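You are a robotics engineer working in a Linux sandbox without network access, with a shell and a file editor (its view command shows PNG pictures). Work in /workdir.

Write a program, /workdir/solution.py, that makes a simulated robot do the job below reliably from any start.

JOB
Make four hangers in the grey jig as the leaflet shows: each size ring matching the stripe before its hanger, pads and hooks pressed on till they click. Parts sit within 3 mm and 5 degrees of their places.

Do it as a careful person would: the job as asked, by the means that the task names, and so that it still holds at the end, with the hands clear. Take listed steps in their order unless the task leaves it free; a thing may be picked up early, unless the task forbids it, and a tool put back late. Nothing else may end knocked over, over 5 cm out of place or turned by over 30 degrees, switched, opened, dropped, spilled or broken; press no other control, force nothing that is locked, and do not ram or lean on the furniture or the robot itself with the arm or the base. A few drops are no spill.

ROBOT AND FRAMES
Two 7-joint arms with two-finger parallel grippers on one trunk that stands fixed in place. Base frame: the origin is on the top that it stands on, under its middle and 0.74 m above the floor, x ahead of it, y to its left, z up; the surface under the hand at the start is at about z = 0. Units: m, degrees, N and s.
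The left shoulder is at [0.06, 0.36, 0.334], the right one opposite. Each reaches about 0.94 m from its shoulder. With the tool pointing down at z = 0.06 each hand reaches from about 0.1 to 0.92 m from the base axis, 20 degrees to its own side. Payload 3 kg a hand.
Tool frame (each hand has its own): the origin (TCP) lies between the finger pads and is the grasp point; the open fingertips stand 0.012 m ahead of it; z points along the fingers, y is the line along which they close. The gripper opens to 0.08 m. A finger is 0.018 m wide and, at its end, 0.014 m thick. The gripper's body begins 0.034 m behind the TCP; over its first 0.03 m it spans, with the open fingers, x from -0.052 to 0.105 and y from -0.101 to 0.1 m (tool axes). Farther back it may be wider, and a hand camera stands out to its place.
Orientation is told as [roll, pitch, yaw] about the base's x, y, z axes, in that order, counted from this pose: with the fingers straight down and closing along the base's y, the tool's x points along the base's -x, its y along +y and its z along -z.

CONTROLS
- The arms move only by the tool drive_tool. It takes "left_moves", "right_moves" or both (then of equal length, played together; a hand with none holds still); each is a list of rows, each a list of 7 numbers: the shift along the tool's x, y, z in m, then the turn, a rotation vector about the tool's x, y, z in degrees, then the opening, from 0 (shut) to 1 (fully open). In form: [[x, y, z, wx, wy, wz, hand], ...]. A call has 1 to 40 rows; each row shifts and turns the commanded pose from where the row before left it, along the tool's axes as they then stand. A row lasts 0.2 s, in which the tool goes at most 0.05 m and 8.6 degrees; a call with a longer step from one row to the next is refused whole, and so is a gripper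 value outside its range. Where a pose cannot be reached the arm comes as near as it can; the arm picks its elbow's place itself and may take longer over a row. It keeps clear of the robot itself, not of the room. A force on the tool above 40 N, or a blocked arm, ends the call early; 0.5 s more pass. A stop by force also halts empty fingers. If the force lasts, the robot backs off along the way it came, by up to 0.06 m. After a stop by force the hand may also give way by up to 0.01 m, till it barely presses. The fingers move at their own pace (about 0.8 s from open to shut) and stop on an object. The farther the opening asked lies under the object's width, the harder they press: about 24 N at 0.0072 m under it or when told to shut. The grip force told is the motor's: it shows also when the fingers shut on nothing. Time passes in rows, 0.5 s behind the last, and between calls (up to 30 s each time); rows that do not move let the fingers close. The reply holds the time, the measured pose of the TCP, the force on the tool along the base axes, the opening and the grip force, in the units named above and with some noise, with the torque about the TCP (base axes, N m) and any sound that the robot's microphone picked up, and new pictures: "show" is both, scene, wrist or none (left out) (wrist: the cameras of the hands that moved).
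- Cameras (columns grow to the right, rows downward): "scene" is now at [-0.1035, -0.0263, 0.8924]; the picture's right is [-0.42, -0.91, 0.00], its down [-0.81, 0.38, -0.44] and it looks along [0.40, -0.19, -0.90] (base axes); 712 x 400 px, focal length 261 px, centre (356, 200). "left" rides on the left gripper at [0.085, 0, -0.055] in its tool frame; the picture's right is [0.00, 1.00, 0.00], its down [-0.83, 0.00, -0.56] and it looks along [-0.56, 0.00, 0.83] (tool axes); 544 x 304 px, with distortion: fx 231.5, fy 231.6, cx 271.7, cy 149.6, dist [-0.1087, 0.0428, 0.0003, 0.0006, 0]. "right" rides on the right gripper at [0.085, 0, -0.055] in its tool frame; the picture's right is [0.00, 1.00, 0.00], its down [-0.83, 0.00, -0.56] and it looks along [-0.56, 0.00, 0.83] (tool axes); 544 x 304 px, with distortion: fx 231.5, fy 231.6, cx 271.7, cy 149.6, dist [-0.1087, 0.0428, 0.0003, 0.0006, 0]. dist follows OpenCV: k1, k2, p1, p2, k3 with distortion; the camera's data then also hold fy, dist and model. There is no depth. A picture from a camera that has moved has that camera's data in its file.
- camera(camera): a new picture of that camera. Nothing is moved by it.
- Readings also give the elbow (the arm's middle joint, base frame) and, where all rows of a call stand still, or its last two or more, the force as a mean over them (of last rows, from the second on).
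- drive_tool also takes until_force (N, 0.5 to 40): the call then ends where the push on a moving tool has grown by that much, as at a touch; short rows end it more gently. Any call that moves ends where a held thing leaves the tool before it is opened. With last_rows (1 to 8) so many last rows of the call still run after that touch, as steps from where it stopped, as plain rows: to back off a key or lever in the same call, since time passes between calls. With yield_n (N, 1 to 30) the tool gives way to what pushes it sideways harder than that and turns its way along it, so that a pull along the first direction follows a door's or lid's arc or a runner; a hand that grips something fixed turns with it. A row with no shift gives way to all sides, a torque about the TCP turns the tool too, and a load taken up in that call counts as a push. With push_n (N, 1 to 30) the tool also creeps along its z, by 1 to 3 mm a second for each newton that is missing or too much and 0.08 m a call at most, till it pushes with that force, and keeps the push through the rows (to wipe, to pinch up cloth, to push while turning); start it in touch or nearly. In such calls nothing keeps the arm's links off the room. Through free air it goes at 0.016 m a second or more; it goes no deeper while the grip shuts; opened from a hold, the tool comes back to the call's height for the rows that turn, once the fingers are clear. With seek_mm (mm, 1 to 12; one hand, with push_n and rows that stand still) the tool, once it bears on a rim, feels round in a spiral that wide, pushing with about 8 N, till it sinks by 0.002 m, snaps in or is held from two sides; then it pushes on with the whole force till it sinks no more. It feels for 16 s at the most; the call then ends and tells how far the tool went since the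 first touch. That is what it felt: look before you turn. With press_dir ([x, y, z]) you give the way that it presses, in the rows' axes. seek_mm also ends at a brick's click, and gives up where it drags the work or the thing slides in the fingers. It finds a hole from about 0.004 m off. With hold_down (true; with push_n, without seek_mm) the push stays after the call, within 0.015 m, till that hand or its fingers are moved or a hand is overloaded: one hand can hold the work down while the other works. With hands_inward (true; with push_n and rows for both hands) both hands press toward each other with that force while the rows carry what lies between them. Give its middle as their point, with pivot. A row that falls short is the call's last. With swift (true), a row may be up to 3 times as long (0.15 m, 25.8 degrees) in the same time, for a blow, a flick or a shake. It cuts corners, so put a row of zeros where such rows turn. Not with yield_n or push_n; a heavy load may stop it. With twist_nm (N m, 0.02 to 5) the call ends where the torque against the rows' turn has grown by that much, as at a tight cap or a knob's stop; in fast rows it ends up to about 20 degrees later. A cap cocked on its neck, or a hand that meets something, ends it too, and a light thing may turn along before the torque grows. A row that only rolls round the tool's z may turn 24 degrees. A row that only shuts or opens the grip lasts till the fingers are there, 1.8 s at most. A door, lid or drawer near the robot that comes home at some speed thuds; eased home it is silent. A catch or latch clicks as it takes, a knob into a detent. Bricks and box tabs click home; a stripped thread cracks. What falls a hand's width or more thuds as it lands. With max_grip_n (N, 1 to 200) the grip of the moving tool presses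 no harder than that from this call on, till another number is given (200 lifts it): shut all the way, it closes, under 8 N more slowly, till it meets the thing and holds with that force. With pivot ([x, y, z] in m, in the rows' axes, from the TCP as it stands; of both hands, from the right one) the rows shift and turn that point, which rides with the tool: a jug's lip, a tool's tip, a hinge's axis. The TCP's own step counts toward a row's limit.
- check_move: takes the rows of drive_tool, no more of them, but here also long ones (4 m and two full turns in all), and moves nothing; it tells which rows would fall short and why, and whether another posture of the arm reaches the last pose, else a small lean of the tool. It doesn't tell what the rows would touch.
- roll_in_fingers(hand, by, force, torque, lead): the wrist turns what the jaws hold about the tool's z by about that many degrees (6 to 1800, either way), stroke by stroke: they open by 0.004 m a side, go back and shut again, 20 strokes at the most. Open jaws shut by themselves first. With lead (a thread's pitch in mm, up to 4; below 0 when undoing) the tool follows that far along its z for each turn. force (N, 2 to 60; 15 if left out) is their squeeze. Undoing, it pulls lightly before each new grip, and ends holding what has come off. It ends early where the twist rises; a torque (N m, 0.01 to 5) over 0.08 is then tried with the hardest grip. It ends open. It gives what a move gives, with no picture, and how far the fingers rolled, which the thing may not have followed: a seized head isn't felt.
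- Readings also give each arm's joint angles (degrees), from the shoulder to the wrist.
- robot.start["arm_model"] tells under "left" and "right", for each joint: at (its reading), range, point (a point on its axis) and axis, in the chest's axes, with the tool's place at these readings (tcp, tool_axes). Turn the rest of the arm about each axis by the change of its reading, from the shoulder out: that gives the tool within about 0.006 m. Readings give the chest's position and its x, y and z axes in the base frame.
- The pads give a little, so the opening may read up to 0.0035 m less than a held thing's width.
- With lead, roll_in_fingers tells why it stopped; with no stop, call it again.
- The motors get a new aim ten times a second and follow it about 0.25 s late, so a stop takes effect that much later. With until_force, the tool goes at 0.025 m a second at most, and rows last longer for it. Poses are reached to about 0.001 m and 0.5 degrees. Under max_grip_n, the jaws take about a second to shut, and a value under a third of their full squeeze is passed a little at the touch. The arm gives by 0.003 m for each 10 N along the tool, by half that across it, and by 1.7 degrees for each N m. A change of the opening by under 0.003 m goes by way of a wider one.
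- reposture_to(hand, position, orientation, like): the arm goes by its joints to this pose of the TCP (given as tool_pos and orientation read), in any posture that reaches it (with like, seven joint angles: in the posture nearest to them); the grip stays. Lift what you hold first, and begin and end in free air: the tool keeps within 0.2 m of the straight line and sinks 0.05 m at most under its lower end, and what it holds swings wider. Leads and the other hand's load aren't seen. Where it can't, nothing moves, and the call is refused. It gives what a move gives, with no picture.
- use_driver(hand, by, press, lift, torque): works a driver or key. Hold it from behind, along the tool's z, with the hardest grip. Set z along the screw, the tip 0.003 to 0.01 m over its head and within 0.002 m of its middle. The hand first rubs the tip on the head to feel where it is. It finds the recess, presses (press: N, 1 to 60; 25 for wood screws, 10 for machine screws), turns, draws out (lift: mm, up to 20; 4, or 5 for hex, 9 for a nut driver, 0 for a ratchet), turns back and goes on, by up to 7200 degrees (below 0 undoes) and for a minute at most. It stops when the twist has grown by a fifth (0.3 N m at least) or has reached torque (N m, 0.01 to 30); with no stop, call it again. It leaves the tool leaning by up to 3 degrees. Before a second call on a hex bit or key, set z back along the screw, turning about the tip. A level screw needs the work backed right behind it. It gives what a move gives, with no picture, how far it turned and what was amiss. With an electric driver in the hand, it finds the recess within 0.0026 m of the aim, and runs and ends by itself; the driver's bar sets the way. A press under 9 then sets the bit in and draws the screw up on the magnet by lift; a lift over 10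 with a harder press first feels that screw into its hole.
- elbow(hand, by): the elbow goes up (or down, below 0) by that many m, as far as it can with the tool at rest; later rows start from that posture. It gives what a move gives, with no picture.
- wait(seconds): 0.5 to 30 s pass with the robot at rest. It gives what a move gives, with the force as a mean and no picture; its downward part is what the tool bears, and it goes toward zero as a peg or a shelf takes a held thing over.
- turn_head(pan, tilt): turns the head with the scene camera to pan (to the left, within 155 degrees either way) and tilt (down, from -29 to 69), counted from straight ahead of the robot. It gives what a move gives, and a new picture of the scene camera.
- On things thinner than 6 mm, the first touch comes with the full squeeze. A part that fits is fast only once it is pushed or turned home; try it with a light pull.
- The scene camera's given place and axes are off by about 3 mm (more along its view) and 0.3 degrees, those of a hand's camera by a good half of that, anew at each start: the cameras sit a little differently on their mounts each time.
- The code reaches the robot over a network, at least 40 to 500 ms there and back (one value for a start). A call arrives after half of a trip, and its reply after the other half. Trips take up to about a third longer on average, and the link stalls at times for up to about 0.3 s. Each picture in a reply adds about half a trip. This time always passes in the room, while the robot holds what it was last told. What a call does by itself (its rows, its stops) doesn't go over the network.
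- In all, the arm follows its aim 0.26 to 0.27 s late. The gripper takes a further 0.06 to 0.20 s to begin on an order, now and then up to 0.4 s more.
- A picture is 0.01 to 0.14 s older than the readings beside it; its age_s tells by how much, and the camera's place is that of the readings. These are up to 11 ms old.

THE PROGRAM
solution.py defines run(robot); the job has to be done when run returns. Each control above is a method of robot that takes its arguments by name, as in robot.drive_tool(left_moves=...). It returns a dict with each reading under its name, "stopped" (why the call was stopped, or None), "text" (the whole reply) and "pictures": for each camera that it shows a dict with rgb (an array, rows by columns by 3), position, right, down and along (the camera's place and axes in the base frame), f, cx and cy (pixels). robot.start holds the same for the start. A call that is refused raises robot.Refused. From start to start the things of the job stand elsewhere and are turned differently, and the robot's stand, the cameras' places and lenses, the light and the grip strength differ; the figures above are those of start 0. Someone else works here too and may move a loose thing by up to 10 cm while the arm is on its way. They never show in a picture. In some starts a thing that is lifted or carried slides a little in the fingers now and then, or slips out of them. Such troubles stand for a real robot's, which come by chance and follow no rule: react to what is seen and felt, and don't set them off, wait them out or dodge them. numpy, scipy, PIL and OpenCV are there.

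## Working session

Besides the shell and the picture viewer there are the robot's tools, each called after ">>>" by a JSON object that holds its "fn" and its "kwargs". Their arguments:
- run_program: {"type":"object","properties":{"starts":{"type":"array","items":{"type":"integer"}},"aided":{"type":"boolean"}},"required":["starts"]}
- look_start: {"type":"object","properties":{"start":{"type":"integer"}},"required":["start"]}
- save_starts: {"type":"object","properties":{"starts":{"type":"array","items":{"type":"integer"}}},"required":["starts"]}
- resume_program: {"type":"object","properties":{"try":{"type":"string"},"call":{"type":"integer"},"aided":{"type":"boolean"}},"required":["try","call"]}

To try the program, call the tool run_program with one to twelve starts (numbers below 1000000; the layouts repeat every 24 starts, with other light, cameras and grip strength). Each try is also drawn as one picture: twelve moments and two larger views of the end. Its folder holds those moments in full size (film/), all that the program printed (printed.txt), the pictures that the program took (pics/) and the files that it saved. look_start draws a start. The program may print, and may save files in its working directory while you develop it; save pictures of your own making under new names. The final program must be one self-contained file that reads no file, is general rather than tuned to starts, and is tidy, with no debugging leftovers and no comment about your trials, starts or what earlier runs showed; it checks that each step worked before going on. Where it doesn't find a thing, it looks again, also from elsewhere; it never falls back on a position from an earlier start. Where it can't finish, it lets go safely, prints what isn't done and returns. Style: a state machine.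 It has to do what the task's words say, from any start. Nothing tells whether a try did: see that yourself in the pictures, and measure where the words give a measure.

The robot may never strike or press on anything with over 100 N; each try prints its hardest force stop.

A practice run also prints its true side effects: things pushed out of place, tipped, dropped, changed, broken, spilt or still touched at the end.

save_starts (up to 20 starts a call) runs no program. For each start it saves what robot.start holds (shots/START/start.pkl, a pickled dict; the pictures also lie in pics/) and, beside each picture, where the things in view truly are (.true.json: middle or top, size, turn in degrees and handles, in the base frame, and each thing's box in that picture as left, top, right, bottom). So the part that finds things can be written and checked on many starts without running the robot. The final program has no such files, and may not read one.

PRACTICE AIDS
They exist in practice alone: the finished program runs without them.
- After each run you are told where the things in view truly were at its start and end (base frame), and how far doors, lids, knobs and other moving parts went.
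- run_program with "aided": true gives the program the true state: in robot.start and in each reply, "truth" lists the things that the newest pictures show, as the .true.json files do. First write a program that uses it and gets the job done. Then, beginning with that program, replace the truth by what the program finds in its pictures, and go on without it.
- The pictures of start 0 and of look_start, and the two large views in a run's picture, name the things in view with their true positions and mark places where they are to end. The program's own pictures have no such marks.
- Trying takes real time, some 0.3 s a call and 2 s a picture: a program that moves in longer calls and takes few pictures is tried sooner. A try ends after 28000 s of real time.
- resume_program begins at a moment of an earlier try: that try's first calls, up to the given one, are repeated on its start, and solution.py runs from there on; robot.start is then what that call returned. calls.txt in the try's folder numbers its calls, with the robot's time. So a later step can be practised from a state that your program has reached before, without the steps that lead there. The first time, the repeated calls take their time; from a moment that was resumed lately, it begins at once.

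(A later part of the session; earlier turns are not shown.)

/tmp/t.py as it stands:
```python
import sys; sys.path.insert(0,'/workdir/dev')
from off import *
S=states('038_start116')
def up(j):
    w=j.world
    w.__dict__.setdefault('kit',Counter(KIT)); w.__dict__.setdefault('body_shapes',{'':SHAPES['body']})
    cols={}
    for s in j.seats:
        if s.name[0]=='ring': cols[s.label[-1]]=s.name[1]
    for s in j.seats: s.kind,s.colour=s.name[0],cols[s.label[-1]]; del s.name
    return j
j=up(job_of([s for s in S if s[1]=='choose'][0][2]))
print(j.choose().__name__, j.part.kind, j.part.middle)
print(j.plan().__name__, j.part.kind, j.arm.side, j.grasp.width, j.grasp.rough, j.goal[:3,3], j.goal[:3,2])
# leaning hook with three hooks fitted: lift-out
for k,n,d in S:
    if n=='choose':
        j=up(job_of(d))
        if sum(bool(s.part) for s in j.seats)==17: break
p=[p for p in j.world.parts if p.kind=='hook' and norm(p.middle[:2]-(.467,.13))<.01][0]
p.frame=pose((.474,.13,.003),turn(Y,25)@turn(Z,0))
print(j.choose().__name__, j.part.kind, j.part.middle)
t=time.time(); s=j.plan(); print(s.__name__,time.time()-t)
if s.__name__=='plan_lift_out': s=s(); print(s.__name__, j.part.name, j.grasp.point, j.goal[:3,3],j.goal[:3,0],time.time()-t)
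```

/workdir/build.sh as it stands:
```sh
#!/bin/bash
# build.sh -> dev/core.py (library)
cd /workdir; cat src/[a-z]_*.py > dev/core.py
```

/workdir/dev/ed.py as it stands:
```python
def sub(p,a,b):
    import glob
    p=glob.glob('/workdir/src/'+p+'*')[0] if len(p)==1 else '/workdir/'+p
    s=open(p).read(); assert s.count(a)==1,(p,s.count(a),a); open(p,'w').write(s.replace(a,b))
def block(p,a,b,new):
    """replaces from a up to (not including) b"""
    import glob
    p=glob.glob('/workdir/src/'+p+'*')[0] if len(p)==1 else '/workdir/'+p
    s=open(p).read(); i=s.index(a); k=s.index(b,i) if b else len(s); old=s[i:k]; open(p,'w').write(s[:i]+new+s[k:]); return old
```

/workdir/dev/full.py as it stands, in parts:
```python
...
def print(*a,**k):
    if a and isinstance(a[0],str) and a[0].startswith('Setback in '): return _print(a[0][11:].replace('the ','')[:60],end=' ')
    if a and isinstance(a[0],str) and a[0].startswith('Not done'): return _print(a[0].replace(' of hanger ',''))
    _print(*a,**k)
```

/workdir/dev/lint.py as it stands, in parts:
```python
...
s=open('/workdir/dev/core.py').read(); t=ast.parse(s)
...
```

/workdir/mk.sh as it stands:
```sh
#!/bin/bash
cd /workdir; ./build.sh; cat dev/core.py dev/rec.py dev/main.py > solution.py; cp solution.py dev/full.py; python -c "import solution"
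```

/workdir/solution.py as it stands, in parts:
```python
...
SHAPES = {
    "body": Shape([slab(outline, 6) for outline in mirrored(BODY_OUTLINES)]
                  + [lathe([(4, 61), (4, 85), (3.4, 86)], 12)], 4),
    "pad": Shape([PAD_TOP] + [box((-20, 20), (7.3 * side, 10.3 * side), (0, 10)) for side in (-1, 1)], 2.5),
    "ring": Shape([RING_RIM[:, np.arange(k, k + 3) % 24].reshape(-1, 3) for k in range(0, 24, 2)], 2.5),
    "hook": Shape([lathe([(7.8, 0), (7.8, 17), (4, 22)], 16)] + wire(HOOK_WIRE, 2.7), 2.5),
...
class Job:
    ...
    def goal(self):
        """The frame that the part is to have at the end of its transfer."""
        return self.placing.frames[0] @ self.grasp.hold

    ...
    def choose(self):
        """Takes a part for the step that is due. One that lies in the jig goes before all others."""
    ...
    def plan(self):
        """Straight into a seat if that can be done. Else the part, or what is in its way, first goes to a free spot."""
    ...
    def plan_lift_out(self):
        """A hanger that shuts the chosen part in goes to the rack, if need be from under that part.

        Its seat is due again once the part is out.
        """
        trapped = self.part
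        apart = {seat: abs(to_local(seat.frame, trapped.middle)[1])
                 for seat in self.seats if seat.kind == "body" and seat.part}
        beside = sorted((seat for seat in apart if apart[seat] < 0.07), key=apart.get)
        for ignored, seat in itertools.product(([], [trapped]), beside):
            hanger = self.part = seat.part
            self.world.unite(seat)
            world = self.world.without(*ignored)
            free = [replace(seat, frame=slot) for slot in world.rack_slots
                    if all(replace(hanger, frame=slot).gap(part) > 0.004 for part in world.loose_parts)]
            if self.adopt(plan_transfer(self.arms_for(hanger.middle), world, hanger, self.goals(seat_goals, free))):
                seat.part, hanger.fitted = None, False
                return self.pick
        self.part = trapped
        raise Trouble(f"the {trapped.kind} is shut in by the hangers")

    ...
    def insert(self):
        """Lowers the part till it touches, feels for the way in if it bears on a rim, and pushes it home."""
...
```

```bash
cd /workdir/dev; export OMP_NUM_THREADS=1 OPENBLAS_NUM_THREADS=1; cat > /tmp/e.py <<'EOF'
import sys; sys.path.insert(0,'/workdir/dev')
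from ed import *
sub('z','if apart[seat] < 0.07), key=apart.get)','if apart[seat] < 0.055 + trapped.shape.radius), key=apart.get)')
EOF
python /tmp/e.py; cd ..; cp solution.py /tmp/keep.py; ./mk.sh; cp /tmp/keep.py solution.py; cd dev; python lint.py; cat >> /tmp/t.py <<'EOF'
print({k:round(v.radius,4) for k,v in SHAPES.items()})
j.part.frame=j.goal
print(j.choose().__name__, j.part.kind); s=j.plan(); print(s.__name__, j.grasp.width,j.grasp.rough,j.goal[:3,3])
EOF
python /tmp/t.py
```

```text
unused []
lines 2560 >120: 0 >128: [] 120
['                print(f"Setback in {state.__name__}: {trouble}")', '        print("Not done: " + ", ".join(undone) if undone else "All four hangers are made.")']
inspect hook [0.467 0.13  0.035]
pick hook left 0.0156 False [ 0.34  -0.09   0.008] [ 0. -0.  1.]
inspect hook [0.489 0.13  0.035]
plan_lift_out 15.657793283462524
pick ('body', 'blue') [0.419 0.09  0.046] [0.346 0.446 0.008] [ 0.004 -1.     0.   ] 19.55647563934326
{'body': np.float64(0.1359), 'pad': np.float64(0.024), 'ring': np.float64(0.0125), 'hook': np.float64(0.0357)}
inspect hook
pick 0.0054 False [ 0.302 -0.111  0.008]
```

```bash
cd /workdir; rm -rf src_046; cp -r src src_046; ./build.sh; cp dev/core.py solution.py; python -c "import solution"
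```

```text
(no output)
```

>>> {"fn": "run_program", "kwargs": {"starts": [332,312,318,319,320,321,323,325,326,327,328,330], "aided": false}}

```text
start 332: the program ran to its end; ended at 1702 s after 998 calls; force stops 0; side effects: none; picture: runs/046_start332/film.png
truly, at the start (base frame, m): white hanger body middle [0.302, 0.445, 0.051], turned -90.0 degrees; yellow size ring middle [0.483, 0.439, 0.006], turned -103.0 degrees; white hanger body middle [0.346, 0.445, 0.051], turned -90.0 degrees; red size ring middle [0.174, 0.317, 0.006], turned 171.0 degrees; white hanger body middle [0.39, 0.445, 0.051], turned -90.0 degrees; green size ring middle [0.119, 0.081, 0.006], turned 122.0 degrees; white hanger body middle [0.434, 0.445, 0.051], turned -90.0 degrees; blue size ring middle [0.305, 0.62, 0.006], turned -52.0 degrees; grey shoulder pad middle [0.268, -0.145, 0.017], turned 60.0 degrees; grey shoulder pad middle [0.313, -0.291, 0.017], turned 152.0 degrees; black swivel hook middle [0.467, 0.13, 0.035], turned 89.0 degrees; grey shoulder pad middle [0.17, -0.212, 0.009], turned -147.0 degrees; grey shoulder pad middle [0.479, -0.279, 0.009], turned 91.0 degrees; black swivel hook middle [0.472, -0.162, 0.035], turned 59.0 degrees; grey shoulder pad middle [0.186, -0.074, 0.009], turned 9.0 degrees; grey shoulder pad middle [0.311, -0.033, 0.017], turned 4.0 degrees
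truly, at the end (base frame, m): white hanger body middle [0.25, 0.139, 0.055], turned -90.0 degrees; yellow size ring middle [0.251, 0.139, 0.08], turned -83.0 degrees; white hanger body middle [0.306, 0.139, 0.055], turned -90.0 degrees; red size ring middle [0.305, 0.139, 0.08], turned 153.0 degrees; white hanger body middle [0.362, 0.139, 0.055], turned -90.0 degrees; green size ring middle [0.362, 0.138, 0.08], turned 131.0 degrees; white hanger body middle [0.418, 0.139, 0.055], turned -90.0 degrees; blue size ring middle [0.417, 0.139, 0.08], turned -51.0 degrees; grey shoulder pad middle [0.417, 0.239, 0.039], turned 90.0 degrees; grey shoulder pad middle [0.363, 0.039, 0.039], turned 90.0 degrees; black swivel hook middle [0.418, 0.139, 0.121], turned -89.0 degrees; grey shoulder pad middle [0.25, 0.239, 0.039], turned -90.0 degrees; grey shoulder pad middle [0.251, 0.039, 0.039], turned 90.0 degrees; black swivel hook middle [0.25, 0.139, 0.121], turned -89.0 degrees; grey shoulder pad middle [0.307, 0.039, 0.039], turned -89.0 degrees; grey shoulder pad middle [0.306, 0.239, 0.039], turned -89.0 degrees
Setback in carry: stopped (right hand): the held thing left the tool; the commanded pose is now the measured one
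Setback in inspect: no hook is to be seen where it was
Setback in carry: the pad slipped out of the fingers
Setback in pick: the pad is not where it was
Setback in inspect: no pad is to be seen where it was
Setback in carry: the left arm has no free path
All four hangers are made.

start 312: the program ran to its end; ended at 1541 s after 794 calls; force stops 0; side effects: none; picture: runs/046_start312/film.png
truly, at the start (base frame, m): white hanger body middle [0.302, 0.145, 0.051], turned -90.0 degrees; yellow size ring middle [0.199, 0.141, 0.006], turned -90.0 degrees; white hanger body middle [0.346, 0.145, 0.051], turned -90.0 degrees; red size ring middle [0.167, 0.002, 0.006], turned 124.0 degrees; white hanger body middle [0.39, 0.145, 0.051], turned -90.0 degrees; green size ring middle [0.211, 0.271, 0.01], turned 31.0 degrees; white hanger body middle [0.434, 0.145, 0.051], turned -90.0 degrees; blue size ring middle [0.25, 0.04, 0.014], turned 93.0 degrees; grey shoulder pad middle [0.178, -0.25, 0.009], turned -15.0 degrees; black swivel hook middle [0.312, -0.342, 0.043], turned 19.0 degrees; grey shoulder pad middle [0.284, -0.695, 0.009], turned 0.0 degrees; grey shoulder pad middle [0.164, -0.144, 0.009], turned -17.0 degrees; black swivel hook middle [0.39, -0.68, 0.035], turned -46.0 degrees; grey shoulder pad middle [0.356, -0.498, 0.017], turned 60.0 degrees; grey shoulder pad middle [0.182, -0.312, 0.009], turned 52.0 degrees; grey shoulder pad middle [0.312, -0.413, 0.017], turned -44.0 degrees
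truly, at the end (base frame, m): white hanger body middle [0.251, -0.159, 0.055], turned -90.0 degrees; yellow size ring middle [0.251, -0.16, 0.08], turned -88.0 degrees; white hanger body middle [0.308, -0.159, 0.055], turned -90.0 degrees; red size ring middle [0.308, -0.159, 0.08], turned 124.0 degrees; white hanger body middle [0.363, -0.16, 0.055], turned -90.0 degrees; green size ring middle [0.363, -0.16, 0.08], turned 8.0 degrees; white hanger body middle [0.419, -0.16, 0.055], turned -90.0 degrees; blue size ring middle [0.419, -0.16, 0.08], turned 82.0 degrees; grey shoulder pad middle [0.363, -0.06, 0.039], turned -90.0 degrees; grey shoulder pad middle [0.251, -0.259, 0.039], turned -90.0 degrees; black swivel hook middle [0.419, -0.16, 0.121], turned -90.0 degrees; grey shoulder pad middle [0.307, -0.059, 0.039], turned 90.0 degrees; grey shoulder pad middle [0.419, -0.06, 0.039], turned -90.0 degrees; black swivel hook middle [0.363, -0.16, 0.121], turned -90.0 degrees; grey shoulder pad middle [0.363, -0.26, 0.039], turned 90.0 degrees; grey shoulder pad middle [0.308, -0.259, 0.039], turned 90.0 degrees
Setback in pick: the pad is not where it was
Setback in inspect: no pad is to be seen where it was
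Setback in carry: the ring slipped out of the fingers
All four hangers are made.

start 318: the program ran to its end; ended at 1655 s after 834 calls; force stops 0; side effects: none; picture: runs/046_start318/film.png
truly, at the start (base frame, m): white hanger body middle [0.302, 0.245, 0.051], turned -90.0 degrees; yellow size ring middle [0.231, 0.403, 0.006], turned -44.0 degrees; white hanger body middle [0.346, 0.245, 0.051], turned -90.0 degrees; red size ring middle [0.213, 0.121, 0.011], turned -85.0 degrees; white hanger body middle [0.39, 0.245, 0.051], turned -90.0 degrees; green size ring middle [0.163, 0.395, 0.006], turned 68.0 degrees; white hanger body middle [0.434, 0.245, 0.051], turned -90.0 degrees; blue size ring middle [0.168, 0.045, 0.006], turned -14.0 degrees; grey shoulder pad middle [0.348, -0.369, 0.017], turned 61.0 degrees; grey shoulder pad middle [0.465, -0.54, 0.009], turned -20.0 degrees; grey shoulder pad middle [0.168, -0.34, 0.009], turned 83.0 degrees; grey shoulder pad middle [0.213, -0.25, 0.012], turned 102.0 degrees; black swivel hook middle [0.174, -0.162, 0.035], turned -72.0 degrees; grey shoulder pad middle [0.444, -0.254, 0.016], turned -8.0 degrees; grey shoulder pad middle [0.362, -0.299, 0.017], turned 92.0 degrees; grey shoulder pad middle [0.42, -0.355, 0.017], turned -3.0 degrees
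truly, at the end (base frame, m): white hanger body middle [0.251, -0.06, 0.055], turned -90.0 degrees; yellow size ring middle [0.252, -0.061, 0.08], turned -143.0 degrees; white hanger body middle [0.307, -0.06, 0.055], turned -90.0 degrees; red size ring middle [0.306, -0.059, 0.08], turned -63.0 degrees; white hanger body middle [0.363, -0.06, 0.055], turned -90.0 degrees; green size ring middle [0.363, -0.06, 0.08], turned 103.0 degrees; white hanger body middle [0.419, -0.06, 0.055], turned -90.0 degrees; blue size ring middle [0.419, -0.061, 0.08], turned -9.0 degrees; grey shoulder pad middle [0.419, 0.04, 0.039], turned 90.0 degrees; grey shoulder pad middle [0.363, 0.04, 0.039], turned -91.0 degrees; black swivel hook middle [0.307, -0.06, 0.121], turned -90.0 degrees; grey shoulder pad middle [0.251, -0.16, 0.039], turned 90.0 degrees; grey shoulder pad middle [0.307, 0.04, 0.039], turned 90.0 degrees; black swivel hook middle [0.363, -0.06, 0.121], turned -90.0 degrees; grey shoulder pad middle [0.251, 0.04, 0.039], turned -90.0 degrees; grey shoulder pad middle [0.363, -0.16, 0.039], turned 90.0 degrees
Setback in carry: the left arm has no free path
Setback in carry: the left arm has no free path
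Setback in carry: the left arm has no free path
Setback in carry: the left arm has no free path
Setback in carry: the left arm has no free path
Setback in carry: the left arm has no free path
Setback in carry: the left arm has no free path
Setback in carry: the left arm has no free path
Setback in carry: the left arm has no free path
Setback in carry: the left arm has no free path
Setback in carry: the left arm has no free path
Setback in carry: the left arm has no free path
Setback in carry: the left arm has no free path
Setback in carry: the left arm has no free path
Setback in carry: the left arm has no free path
Setback in carry: the left arm has no free path
Setback in carry: the left arm has no free path
Setback in carry: the left arm has no free path
Setback in carry: the left arm has no free path
Setback in carry: the left arm has no free path
Setback in pick: the left arm has no free path
All four hangers are made.

start 319: the program ran to its end; ended at 1335 s after 658 calls; force stops 0; side effects: none; picture: runs/046_start319/film.png
truly, at the start (base frame, m): white hanger body middle [0.295, 0.449, 0.051], turned -92.0 degrees; white hanger body middle [0.339, 0.448, 0.051], turned -92.0 degrees; white hanger body middle [0.383, 0.446, 0.051], turned -92.0 degrees; white hanger body middle [0.427, 0.445, 0.051], turned -92.0 degrees; blue size ring middle [0.219, 0.341, 0.014], turned 116.0 degrees; grey shoulder pad middle [0.148, -0.145, 0.009], turned 114.0 degrees; grey shoulder pad middle [0.071, -0.166, 0.009], turned -147.0 degrees; black swivel hook middle [0.111, 0.157, 0.035], turned -76.0 degrees; grey shoulder pad middle [0.47, -0.288, 0.009], turned 64.0 degrees; grey shoulder pad middle [0.422, -0.19, 0.017], turned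 -55.0 degrees; black swivel hook middle [0.376, -0.356, 0.035], turned -30.0 degrees; grey shoulder pad middle [0.326, -0.191, 0.017], turned -98.0 degrees; grey shoulder pad middle [0.428, -0.055, 0.017], turned -15.0 degrees; black swivel hook middle [0.361, -0.268, 0.043], turned 99.0 degrees; grey shoulder pad middle [0.259, -0.139, 0.017], turned -55.0 degrees; grey shoulder pad middle [0.372, -0.145, 0.017], turned -94.0 degrees
truly, at the end (base frame, m): white hanger body middle [0.25, 0.14, 0.055], turned 90.0 degrees; yellow size ring middle [0.25, 0.14, 0.08], turned -50.0 degrees; white hanger body middle [0.307, 0.139, 0.055], turned -90.0 degrees; red size ring middle [0.307, 0.138, 0.08], turned -37.0 degrees; white hanger body middle [0.362, 0.14, 0.055], turned -90.0 degrees; green size ring middle [0.363, 0.139, 0.08], turned -136.0 degrees; white hanger body middle [0.418, 0.139, 0.055], turned -90.0 degrees; blue size ring middle [0.418, 0.14, 0.08], turned 117.0 degrees; grey shoulder pad middle [0.307, 0.239, 0.039], turned 90.0 degrees; grey shoulder pad middle [0.418, 0.239, 0.039], turned -90.0 degrees; black swivel hook middle [0.307, 0.139, 0.121], turned -90.0 degrees; grey shoulder pad middle [0.25, 0.24, 0.039], turned 90.0 degrees; grey shoulder pad middle [0.251, 0.04, 0.039], turned -90.0 degrees; black swivel hook middle [0.362, 0.14, 0.121], turned -90.0 degrees; grey shoulder pad middle [0.307, 0.039, 0.039], turned -90.0 degrees; grey shoulder pad middle [0.362, 0.24, 0.039], turned -90.0 degrees
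All four hangers are made.

start 320: the program ran to its end; ended at 1628 s after 755 calls; force stops 0; side effects: none; picture: runs/046_start320/film.png
truly, at the start (base frame, m): white hanger body middle [0.304, 0.244, 0.051], turned -90.0 degrees; yellow size ring middle [0.253, 0.343, 0.014], turned 127.0 degrees; white hanger body middle [0.348, 0.245, 0.051], turned -90.0 degrees; red size ring middle [0.265, 0.423, 0.006], turned 124.0 degrees; white hanger body middle [0.392, 0.245, 0.051], turned -90.0 degrees; green size ring middle [0.185, -0.067, 0.006], turned -59.0 degrees; white hanger body middle [0.436, 0.245, 0.051], turned -90.0 degrees; blue size ring middle [0.175, 0.059, 0.006], turned 8.0 degrees; grey shoulder pad middle [0.363, -0.432, 0.017], turned 16.0 degrees; grey shoulder pad middle [0.472, -0.526, 0.009], turned -20.0 degrees; black swivel hook middle [0.465, -0.373, 0.033], turned -30.0 degrees; grey shoulder pad middle [0.276, -0.246, 0.017], turned -49.0 degrees; grey shoulder pad middle [0.135, -0.116, 0.009], turned 66.0 degrees; black swivel hook middle [0.366, -0.551, 0.016], turned 160.0 degrees; grey shoulder pad middle [0.243, -0.49, 0.017], turned -112.0 degrees; black swivel hook middle [0.471, -0.296, 0.035], turned -127.0 degrees
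truly, at the end (base frame, m): white hanger body middle [0.251, -0.06, 0.055], turned -90.0 degrees; yellow size ring middle [0.251, -0.06, 0.08], turned 121.0 degrees; white hanger body middle [0.307, -0.06, 0.055], turned -90.0 degrees; red size ring middle [0.306, -0.06, 0.08], turned 113.0 degrees; white hanger body middle [0.363, -0.06, 0.055], turned -90.0 degrees; green size ring middle [0.363, -0.059, 0.08], turned -54.0 degrees; white hanger body middle [0.419, -0.06, 0.055], turned -90.0 degrees; blue size ring middle [0.42, -0.06, 0.08], turned 21.0 degrees; grey shoulder pad middle [0.363, 0.04, 0.039], turned 90.0 degrees; grey shoulder pad middle [0.307, -0.16, 0.039], turned 90.0 degrees; black swivel hook middle [0.251, -0.06, 0.121], turned -90.0 degrees; grey shoulder pad middle [0.419, 0.04, 0.039], turned -90.0 degrees; grey shoulder pad middle [0.419, -0.16, 0.039], turned 90.0 degrees; black swivel hook middle [0.419, -0.06, 0.121], turned -90.0 degrees; grey shoulder pad middle [0.307, 0.04, 0.039], turned -90.0 degrees; grey shoulder pad middle [0.251, 0.04, 0.039], turned -90.0 degrees
All four hangers are made.

start 321: the program ran to its end; ended at 1496 s after 728 calls; force stops 0; side effects: none; picture: runs/046_start321/film.png
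truly, at the start (base frame, m): white hanger body middle [0.302, 0.345, 0.051], turned -90.0 degrees; yellow size ring middle [0.132, 0.129, 0.006], turned 105.0 degrees; white hanger body middle [0.346, 0.345, 0.051], turned -90.0 degrees; red size ring middle [0.212, 0.307, 0.011], turned -159.0 degrees; white hanger body middle [0.39, 0.345, 0.051], turned -90.0 degrees; green size ring middle [0.214, 0.231, 0.011], turned -114.0 degrees; white hanger body middle [0.434, 0.345, 0.051], turned -90.0 degrees; grey shoulder pad middle [0.156, 0.033, 0.009], turned -173.0 degrees; grey shoulder pad middle [0.253, -0.487, 0.009], turned 102.0 degrees; black swivel hook middle [0.454, -0.282, 0.035], turned 57.0 degrees; grey shoulder pad middle [0.47, -0.22, 0.009], turned -144.0 degrees; grey shoulder pad middle [0.259, -0.315, 0.017], turned 180.0 degrees; black swivel hook middle [0.461, -0.443, 0.035], turned 29.0 degrees; grey shoulder pad middle [0.415, -0.138, 0.017], turned -35.0 degrees; grey shoulder pad middle [0.345, -0.481, 0.009], turned 31.0 degrees; black swivel hook middle [0.175, -0.161, 0.035], turned -25.0 degrees
truly, at the end (base frame, m): white hanger body middle [0.251, 0.04, 0.055], turned -90.0 degrees; yellow size ring middle [0.252, 0.039, 0.08], turned 69.0 degrees; white hanger body middle [0.307, 0.04, 0.055], turned -90.0 degrees; red size ring middle [0.307, 0.04, 0.08], turned -129.0 degrees; white hanger body middle [0.363, 0.04, 0.055], turned -90.0 degrees; green size ring middle [0.362, 0.04, 0.08], turned -102.0 degrees; white hanger body middle [0.419, 0.041, 0.055], turned -90.0 degrees; blue size ring middle [0.419, 0.041, 0.08], turned 76.0 degrees; grey shoulder pad middle [0.419, -0.059, 0.039], turned -90.0 degrees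; grey shoulder pad middle [0.363, -0.06, 0.039], turned 90.0 degrees; black swivel hook middle [0.307, 0.04, 0.121], turned -90.0 degrees; grey shoulder pad middle [0.251, 0.14, 0.039], turned -89.0 degrees; grey shoulder pad middle [0.362, 0.14, 0.039], turned 89.0 degrees; black swivel hook middle [0.363, 0.04, 0.121], turned -90.0 degrees; grey shoulder pad middle [0.251, -0.06, 0.039], turned -90.0 degrees; grey shoulder pad middle [0.307, 0.14, 0.039], turned 90.0 degrees
Setback in carry: the pad slipped out of the fingers
Setback in pick: the pad is not where it was
Setback in carry: the hook slipped out of the fingers
All four hangers are made.

start 323: the program ran to its end; ended at 1430 s after 743 calls; force stops 0; side effects: none; picture: runs/046_start323/film.png
truly, at the start (base frame, m): white hanger body middle [0.302, 0.345, 0.051], turned -90.0 degrees; yellow size ring middle [0.164, 0.244, 0.006], turned -99.0 degrees; white hanger body middle [0.346, 0.345, 0.051], turned -90.0 degrees; white hanger body middle [0.39, 0.345, 0.051], turned -90.0 degrees; green size ring middle [0.122, 0.031, 0.006], turned -54.0 degrees; white hanger body middle [0.434, 0.345, 0.051], turned -90.0 degrees; blue size ring middle [0.139, 0.201, 0.006], turned 110.0 degrees; grey shoulder pad middle [0.332, -0.418, 0.012], turned 34.0 degrees; grey shoulder pad middle [0.159, -0.208, 0.009], turned -43.0 degrees; black swivel hook middle [0.403, -0.214, 0.043], turned -14.0 degrees; grey shoulder pad middle [0.472, -0.333, 0.009], turned -140.0 degrees; grey shoulder pad middle [0.3, -0.207, 0.017], turned 127.0 degrees; black swivel hook middle [0.165, -0.128, 0.035], turned 94.0 degrees; grey shoulder pad middle [0.395, -0.49, 0.009], turned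 -167.0 degrees; grey shoulder pad middle [0.252, -0.453, 0.009], turned -149.0 degrees; black swivel hook middle [0.389, -0.145, 0.043], turned -155.0 degrees
truly, at the end (base frame, m): white hanger body middle [0.251, 0.04, 0.055], turned -90.0 degrees; yellow size ring middle [0.251, 0.04, 0.08], turned -71.0 degrees; white hanger body middle [0.307, 0.04, 0.055], turned -90.0 degrees; red size ring middle [0.306, 0.041, 0.08], turned -88.0 degrees; white hanger body middle [0.363, 0.04, 0.055], turned -90.0 degrees; green size ring middle [0.363, 0.039, 0.08], turned -65.0 degrees; white hanger body middle [0.419, 0.04, 0.055], turned -90.0 degrees; blue size ring middle [0.419, 0.041, 0.08], turned 101.0 degrees; grey shoulder pad middle [0.251, -0.06, 0.039], turned -90.0 degrees; grey shoulder pad middle [0.419, -0.06, 0.039], turned -90.0 degrees; black swivel hook middle [0.307, 0.04, 0.121], turned -90.0 degrees; grey shoulder pad middle [0.363, -0.06, 0.039], turned -90.0 degrees; grey shoulder pad middle [0.419, 0.14, 0.039], turned 91.0 degrees; black swivel hook middle [0.419, 0.04, 0.121], turned -90.0 degrees; grey shoulder pad middle [0.363, 0.14, 0.039], turned 90.0 degrees; grey shoulder pad middle [0.307, -0.06, 0.039], turned 90.0 degrees
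Setback in pick: the pad is not where it was
Setback in inspect: no pad is to be seen where it was
All four hangers are made.

start 325: the program ran to its end; ended at 1255 s after 708 calls; force stops 0; side effects: none; picture: runs/046_start325/film.png
truly, at the start (base frame, m): white hanger body middle [0.302, 0.445, 0.051], turned -90.0 degrees; white hanger body middle [0.346, 0.445, 0.051], turned -90.0 degrees; white hanger body middle [0.39, 0.445, 0.051], turned -90.0 degrees; green size ring middle [0.159, 0.117, 0.006], turned 24.0 degrees; white hanger body middle [0.434, 0.445, 0.051], turned -90.0 degrees; blue size ring middle [0.302, 0.619, 0.006], turned -86.0 degrees; grey shoulder pad middle [0.168, -0.209, 0.009], turned 101.0 degrees; grey shoulder pad middle [0.454, -0.05, 0.014], turned 166.0 degrees; black swivel hook middle [0.322, -0.217, 0.043], turned -6.0 degrees; grey shoulder pad middle [0.415, -0.367, 0.009], turned -163.0 degrees; grey shoulder pad middle [0.448, -0.258, 0.015], turned 163.0 degrees; black swivel hook middle [0.331, -0.386, 0.035], turned -155.0 degrees; grey shoulder pad middle [0.171, -0.091, 0.009], turned 174.0 degrees; grey shoulder pad middle [0.327, -0.142, 0.017], turned 71.0 degrees; black swivel hook middle [0.274, -0.089, 0.043], turned 45.0 degrees; grey shoulder pad middle [0.379, -0.104, 0.017], turned 77.0 degrees
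truly, at the end (base frame, m): white hanger body middle [0.251, 0.14, 0.055], turned -90.0 degrees; yellow size ring middle [0.251, 0.139, 0.08], turned 86.0 degrees; white hanger body middle [0.306, 0.14, 0.055], turned -90.0 degrees; red size ring middle [0.307, 0.14, 0.08], turned -115.0 degrees; white hanger body middle [0.363, 0.14, 0.055], turned -90.0 degrees; green size ring middle [0.363, 0.14, 0.08], turned 25.0 degrees; white hanger body middle [0.419, 0.14, 0.055], turned -90.0 degrees; blue size ring middle [0.42, 0.139, 0.08], turned -80.0 degrees; grey shoulder pad middle [0.419, 0.24, 0.039], turned 90.0 degrees; grey shoulder pad middle [0.363, 0.24, 0.039], turned 90.0 degrees; black swivel hook middle [0.251, 0.14, 0.121], turned -90.0 degrees; grey shoulder pad middle [0.251, 0.24, 0.039], turned 90.0 degrees; grey shoulder pad middle [0.307, 0.04, 0.039], turned -90.0 degrees; black swivel hook middle [0.306, 0.14, 0.121], turned -90.0 degrees; grey shoulder pad middle [0.251, 0.04, 0.039], turned 90.0 degrees; grey shoulder pad middle [0.419, 0.04, 0.039], turned 91.0 degrees
Setback in pick: the pad is not where it was
Setback in inspect: no pad is to be seen where it was
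All four hangers are made.

start 326: the program ran to its end; ended at 1382 s after 743 calls; force stops 0; side effects: none; picture: runs/046_start326/film.png
truly, at the start (base frame, m): white hanger body middle [0.302, 0.345, 0.051], turned -90.0 degrees; yellow size ring middle [0.482, 0.355, 0.006], turned -65.0 degrees; white hanger body middle [0.346, 0.345, 0.051], turned -90.0 degrees; red size ring middle [0.191, 0.339, 0.006], turned -156.0 degrees; white hanger body middle [0.39, 0.345, 0.051], turned -90.0 degrees; green size ring middle [0.188, 0.047, 0.006], turned 57.0 degrees; white hanger body middle [0.434, 0.345, 0.051], turned -90.0 degrees; blue size ring middle [0.262, 0.406, 0.014], turned 46.0 degrees; grey shoulder pad middle [0.449, -0.183, 0.014], turned -1.0 degrees; grey shoulder pad middle [0.162, -0.142, 0.009], turned -155.0 degrees; black swivel hook middle [0.387, -0.447, 0.035], turned 133.0 degrees; grey shoulder pad middle [0.124, -0.066, 0.009], turned 164.0 degrees; black swivel hook middle [0.375, -0.201, 0.043], turned 153.0 degrees; grey shoulder pad middle [0.228, -0.192, 0.017], turned -50.0 degrees; grey shoulder pad middle [0.321, -0.376, 0.017], turned -45.0 degrees; black swivel hook middle [0.31, -0.303, 0.043], turned 168.0 degrees
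truly, at the end (base frame, m): white hanger body middle [0.251, 0.04, 0.055], turned -90.0 degrees; yellow size ring middle [0.251, 0.04, 0.08], turned -66.0 degrees; white hanger body middle [0.307, 0.04, 0.055], turned -90.0 degrees; red size ring middle [0.307, 0.039, 0.08], turned -99.0 degrees; white hanger body middle [0.363, 0.04, 0.055], turned -90.0 degrees; green size ring middle [0.364, 0.04, 0.08], turned 40.0 degrees; white hanger body middle [0.419, 0.04, 0.055], turned -90.0 degrees; blue size ring middle [0.42, 0.039, 0.08], turned 39.0 degrees; grey shoulder pad middle [0.307, 0.14, 0.039], turned -90.0 degrees; grey shoulder pad middle [0.363, 0.14, 0.039], turned -90.0 degrees; black swivel hook middle [0.307, 0.04, 0.121], turned -90.0 degrees; grey shoulder pad middle [0.251, -0.06, 0.039], turned 90.0 degrees; grey shoulder pad middle [0.363, -0.06, 0.039], turned 90.0 degrees; black swivel hook middle [0.363, 0.04, 0.121], turned -90.0 degrees; grey shoulder pad middle [0.419, -0.06, 0.039], turned 90.0 degrees; grey shoulder pad middle [0.419, 0.14, 0.039], turned -91.0 degrees
All four hangers are made.

start 327: the program ran to its end; ended at 1197 s after 696 calls; force stops 0; side effects: none; picture: runs/046_start327/film.png
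truly, at the start (base frame, m): white hanger body middle [0.292, 0.453, 0.051], turned -88.0 degrees; white hanger body middle [0.336, 0.454, 0.051], turned -88.0 degrees; red size ring middle [0.218, 0.378, 0.014], turned -113.0 degrees; white hanger body middle [0.38, 0.456, 0.051], turned -88.0 degrees; green size ring middle [0.328, 0.634, 0.006], turned -128.0 degrees; white hanger body middle [0.424, 0.458, 0.051], turned -88.0 degrees; blue size ring middle [0.236, 0.319, 0.014], turned -75.0 degrees; grey shoulder pad middle [0.34, -0.071, 0.017], turned -177.0 degrees; grey shoulder pad middle [0.405, -0.31, 0.016], turned 112.0 degrees; black swivel hook middle [0.162, -0.03, 0.035], turned 140.0 degrees; grey shoulder pad middle [0.174, 0.043, 0.009], turned 125.0 degrees; grey shoulder pad middle [0.457, -0.309, 0.012], turned 121.0 degrees; black swivel hook middle [0.181, -0.202, 0.006], turned -106.0 degrees; grey shoulder pad middle [0.222, -0.13, 0.017], turned -165.0 degrees; grey shoulder pad middle [0.254, -0.188, 0.017], turned 180.0 degrees; black swivel hook middle [0.281, -0.395, 0.035], turned 50.0 degrees
truly, at the end (base frame, m): white hanger body middle [0.251, 0.14, 0.055], turned -90.0 degrees; yellow size ring middle [0.25, 0.14, 0.08], turned 125.0 degrees; white hanger body middle [0.306, 0.14, 0.055], turned -90.0 degrees; red size ring middle [0.307, 0.14, 0.08], turned -127.0 degrees; white hanger body middle [0.362, 0.141, 0.055], turned -90.0 degrees; green size ring middle [0.363, 0.14, 0.08], turned -127.0 degrees; white hanger body middle [0.419, 0.141, 0.055], turned -90.0 degrees; blue size ring middle [0.419, 0.14, 0.08], turned -79.0 degrees; grey shoulder pad middle [0.419, 0.041, 0.039], turned -90.0 degrees; grey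 shoulder pad middle [0.362, 0.241, 0.039], turned 91.0 degrees; black swivel hook middle [0.251, 0.14, 0.121], turned -90.0 degrees; grey shoulder pad middle [0.363, 0.041, 0.039], turned 90.0 degrees; grey shoulder pad middle [0.306, 0.24, 0.039], turned -90.0 degrees; black swivel hook middle [0.306, 0.14, 0.121], turned -90.0 degrees; grey shoulder pad middle [0.251, 0.24, 0.039], turned 90.0 degrees; grey shoulder pad middle [0.419, 0.241, 0.039], turned -90.0 degrees
All four hangers are made.

start 328: the program ran to its end; ended at 1458 s after 814 calls; force stops 0; side effects: none; picture: runs/046_start328/film.png
truly, at the start (base frame, m): white hanger body middle [0.302, 0.245, 0.051], turned -90.0 degrees; white hanger body middle [0.346, 0.245, 0.051], turned -90.0 degrees; red size ring middle [0.059, 0.187, 0.006], turned 0.0 degrees; white hanger body middle [0.39, 0.245, 0.051], turned -90.0 degrees; green size ring middle [0.195, 0.352, 0.006], turned -152.0 degrees; white hanger body middle [0.434, 0.245, 0.051], turned -90.0 degrees; blue size ring middle [0.17, -0.033, 0.006], turned -40.0 degrees; grey shoulder pad middle [0.4, -0.28, 0.017], turned 22.0 degrees; grey shoulder pad middle [0.165, -0.237, 0.009], turned -121.0 degrees; grey shoulder pad middle [0.262, -0.595, 0.009], turned 72.0 degrees; grey shoulder pad middle [0.364, -0.366, 0.017], turned 81.0 degrees; black swivel hook middle [0.19, -0.339, 0.035], turned 72.0 degrees; grey shoulder pad middle [0.164, -0.111, 0.009], turned -101.0 degrees; grey shoulder pad middle [0.389, -0.589, 0.009], turned 132.0 degrees; black swivel hook middle [0.428, -0.4, 0.043], turned -157.0 degrees; grey shoulder pad middle [0.298, -0.421, 0.017], turned 49.0 degrees
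truly, at the end (base frame, m): white hanger body middle [0.251, -0.06, 0.055], turned -90.0 degrees; yellow size ring middle [0.252, -0.06, 0.08], turned 50.0 degrees; white hanger body middle [0.307, -0.06, 0.055], turned -90.0 degrees; red size ring middle [0.307, -0.06, 0.08], turned -10.0 degrees; white hanger body middle [0.363, -0.06, 0.055], turned -90.0 degrees; green size ring middle [0.363, -0.06, 0.08], turned -151.0 degrees; white hanger body middle [0.419, -0.06, 0.055], turned -90.0 degrees; blue size ring middle [0.419, -0.06, 0.08], turned -33.0 degrees; grey shoulder pad middle [0.307, -0.16, 0.039], turned -90.0 degrees; grey shoulder pad middle [0.251, 0.04, 0.039], turned -90.0 degrees; black swivel hook middle [0.307, -0.06, 0.121], turned -90.0 degrees; grey shoulder pad middle [0.251, -0.16, 0.039], turned 90.0 degrees; grey shoulder pad middle [0.363, -0.16, 0.039], turned 90.0 degrees; black swivel hook middle [0.419, -0.06, 0.121], turned -89.0 degrees; grey shoulder pad middle [0.419, 0.04, 0.039], turned -90.0 degrees; grey shoulder pad middle [0.307, 0.04, 0.039], turned 90.0 degrees
Setback in pick: the right hand met something
Setback in carry: the hook slipped out of the fingers
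All four hangers are made.

start 330: the program ran to its end; ended at 1296 s after 700 calls; force stops 0; side effects: none; picture: runs/046_start330/film.png
truly, at the start (base frame, m): white hanger body middle [0.302, 0.445, 0.051], turned -90.0 degrees; yellow size ring middle [0.246, 0.308, 0.014], turned 128.0 degrees; white hanger body middle [0.346, 0.445, 0.051], turned -90.0 degrees; white hanger body middle [0.39, 0.445, 0.051], turned -90.0 degrees; green size ring middle [0.184, 0.236, 0.006], turned 135.0 degrees; white hanger body middle [0.434, 0.445, 0.051], turned -90.0 degrees; grey shoulder pad middle [0.281, -0.038, 0.017], turned 60.0 degrees; grey shoulder pad middle [0.474, -0.238, 0.009], turned -129.0 degrees; black swivel hook middle [0.413, -0.075, 0.043], turned 171.0 degrees; grey shoulder pad middle [0.191, -0.175, 0.009], turned 135.0 degrees; grey shoulder pad middle [0.381, -0.176, 0.017], turned -162.0 degrees; black swivel hook middle [0.423, -0.367, 0.035], turned -1.0 degrees; grey shoulder pad middle [0.478, -0.137, 0.009], turned -109.0 degrees; grey shoulder pad middle [0.278, -0.199, 0.017], turned -150.0 degrees; black swivel hook middle [0.176, -0.062, 0.035], turned 159.0 degrees; grey shoulder pad middle [0.351, -0.061, 0.017], turned -2.0 degrees
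truly, at the end (base frame, m): white hanger body middle [0.251, 0.141, 0.055], turned -90.0 degrees; yellow size ring middle [0.251, 0.141, 0.08], turned 108.0 degrees; white hanger body middle [0.307, 0.14, 0.055], turned -90.0 degrees; red size ring middle [0.307, 0.139, 0.08], turned -11.0 degrees; white hanger body middle [0.363, 0.14, 0.055], turned -90.0 degrees; green size ring middle [0.363, 0.14, 0.08], turned 146.0 degrees; white hanger body middle [0.419, 0.14, 0.055], turned -90.0 degrees; blue size ring middle [0.419, 0.14, 0.08], turned 77.0 degrees; grey shoulder pad middle [0.251, 0.041, 0.039], turned -90.0 degrees; grey shoulder pad middle [0.251, 0.241, 0.039], turned 90.0 degrees; black swivel hook middle [0.307, 0.14, 0.121], turned -90.0 degrees; grey shoulder pad middle [0.419, 0.04, 0.039], turned 90.0 degrees; grey shoulder pad middle [0.419, 0.24, 0.039], turned -89.0 degrees; black swivel hook middle [0.363, 0.14, 0.121], turned -90.0 degrees; grey shoulder pad middle [0.307, 0.24, 0.039], turned 90.0 degrees; grey shoulder pad middle [0.363, 0.04, 0.039], turned 90.0 degrees
Setback in carry: the body slid in the fingers
Setback in pick: the pad is not where it was
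Setback in inspect: no ring is to be seen where it was
All four hangers are made.
```

```bash
cd /workdir/dev; export OMP_NUM_THREADS=1 OPENBLAS_NUM_THREADS=1; python verify.py 046; cmp ../solution.py ../runs/046_start332/solution.py && echo same
```

```text
046_start312 body: 2.1mm 0.9deg s0.56 | pad: 1.5mm 2.4deg s0.52 | ring: 1.4mm 0.9deg s0.33 | hook: 1.9mm 1.4deg s0.55 |
046_start318 body: 0.9mm 1.0deg s0.52 | pad: 2.0mm 2.5deg s0.56 | ring: 1.5mm 1.2deg s0.48 | hook: 1.2mm 2.1deg s0.61 |
046_start319 body: 1.1mm 0.4deg s0.65 | pad: 1.7mm 2.3deg s0.57 | ring: 1.8mm 0.7deg s0.51 | hook: 1.1mm 1.6deg s0.61 |
046_start320 body: 1.0mm 1.2deg s0.54 | pad: 1.6mm 2.3deg s0.63 | ring: 1.2mm 0.8deg s0.50 | hook: 1.2mm 1.4deg s0.67 |
046_start321 body: 1.4mm 0.8deg s0.59 | pad: 1.2mm 3.2deg s0.60 | ring: 1.1mm 1.0deg s0.48 | hook: 1.1mm 1.0deg s0.63 |
046_start323 body: 1.3mm 1.0deg s0.58 | pad: 2.0mm 3.0deg s0.57 | ring: 1.4mm 1.0deg s0.44 | hook: 0.7mm 1.0deg s0.62 |
046_start325 body: 1.2mm 0.4deg s0.59 | pad: 2.0mm 2.9deg s0.51 | ring: 1.1mm 0.7deg s0.34 | hook: 1.4mm 2.3deg s0.51 |
046_start326 body: 1.5mm 1.0deg s0.60 | pad: 1.8mm 3.2deg s0.62 | ring: 1.5mm 0.8deg s0.51 | hook: 0.9mm 0.7deg s0.67 |
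046_start327 body: 1.1mm 0.5deg s0.67 | pad: 1.8mm 2.0deg s0.55 | ring: 1.3mm 0.7deg s0.39 | hook: 1.5mm 2.7deg s0.53 |
  HOOK DIRECTION? hook of hanger 1 2 [0.12 0.16]
046_start328 body: 1.2mm 0.7deg s0.57 | pad: 1.8mm 2.2deg s0.45 | ring: 1.5mm 0.6deg s0.44 | hook: 1.1mm 2.3deg s0.28 |
046_start330 body: 0.9mm 0.6deg s0.64 | pad: 1.3mm 2.6deg s0.55 | ring: 1.6mm 0.4deg s0.36 | hook: 1.3mm 1.0deg s0.55 |
046_start332 body: 0.8mm 0.3deg s0.67 | pad: 1.4mm 1.7deg s0.58 | ring: 1.4mm 0.5deg s0.46 | hook: 1.1mm 0.9deg s0.60 |
same
```

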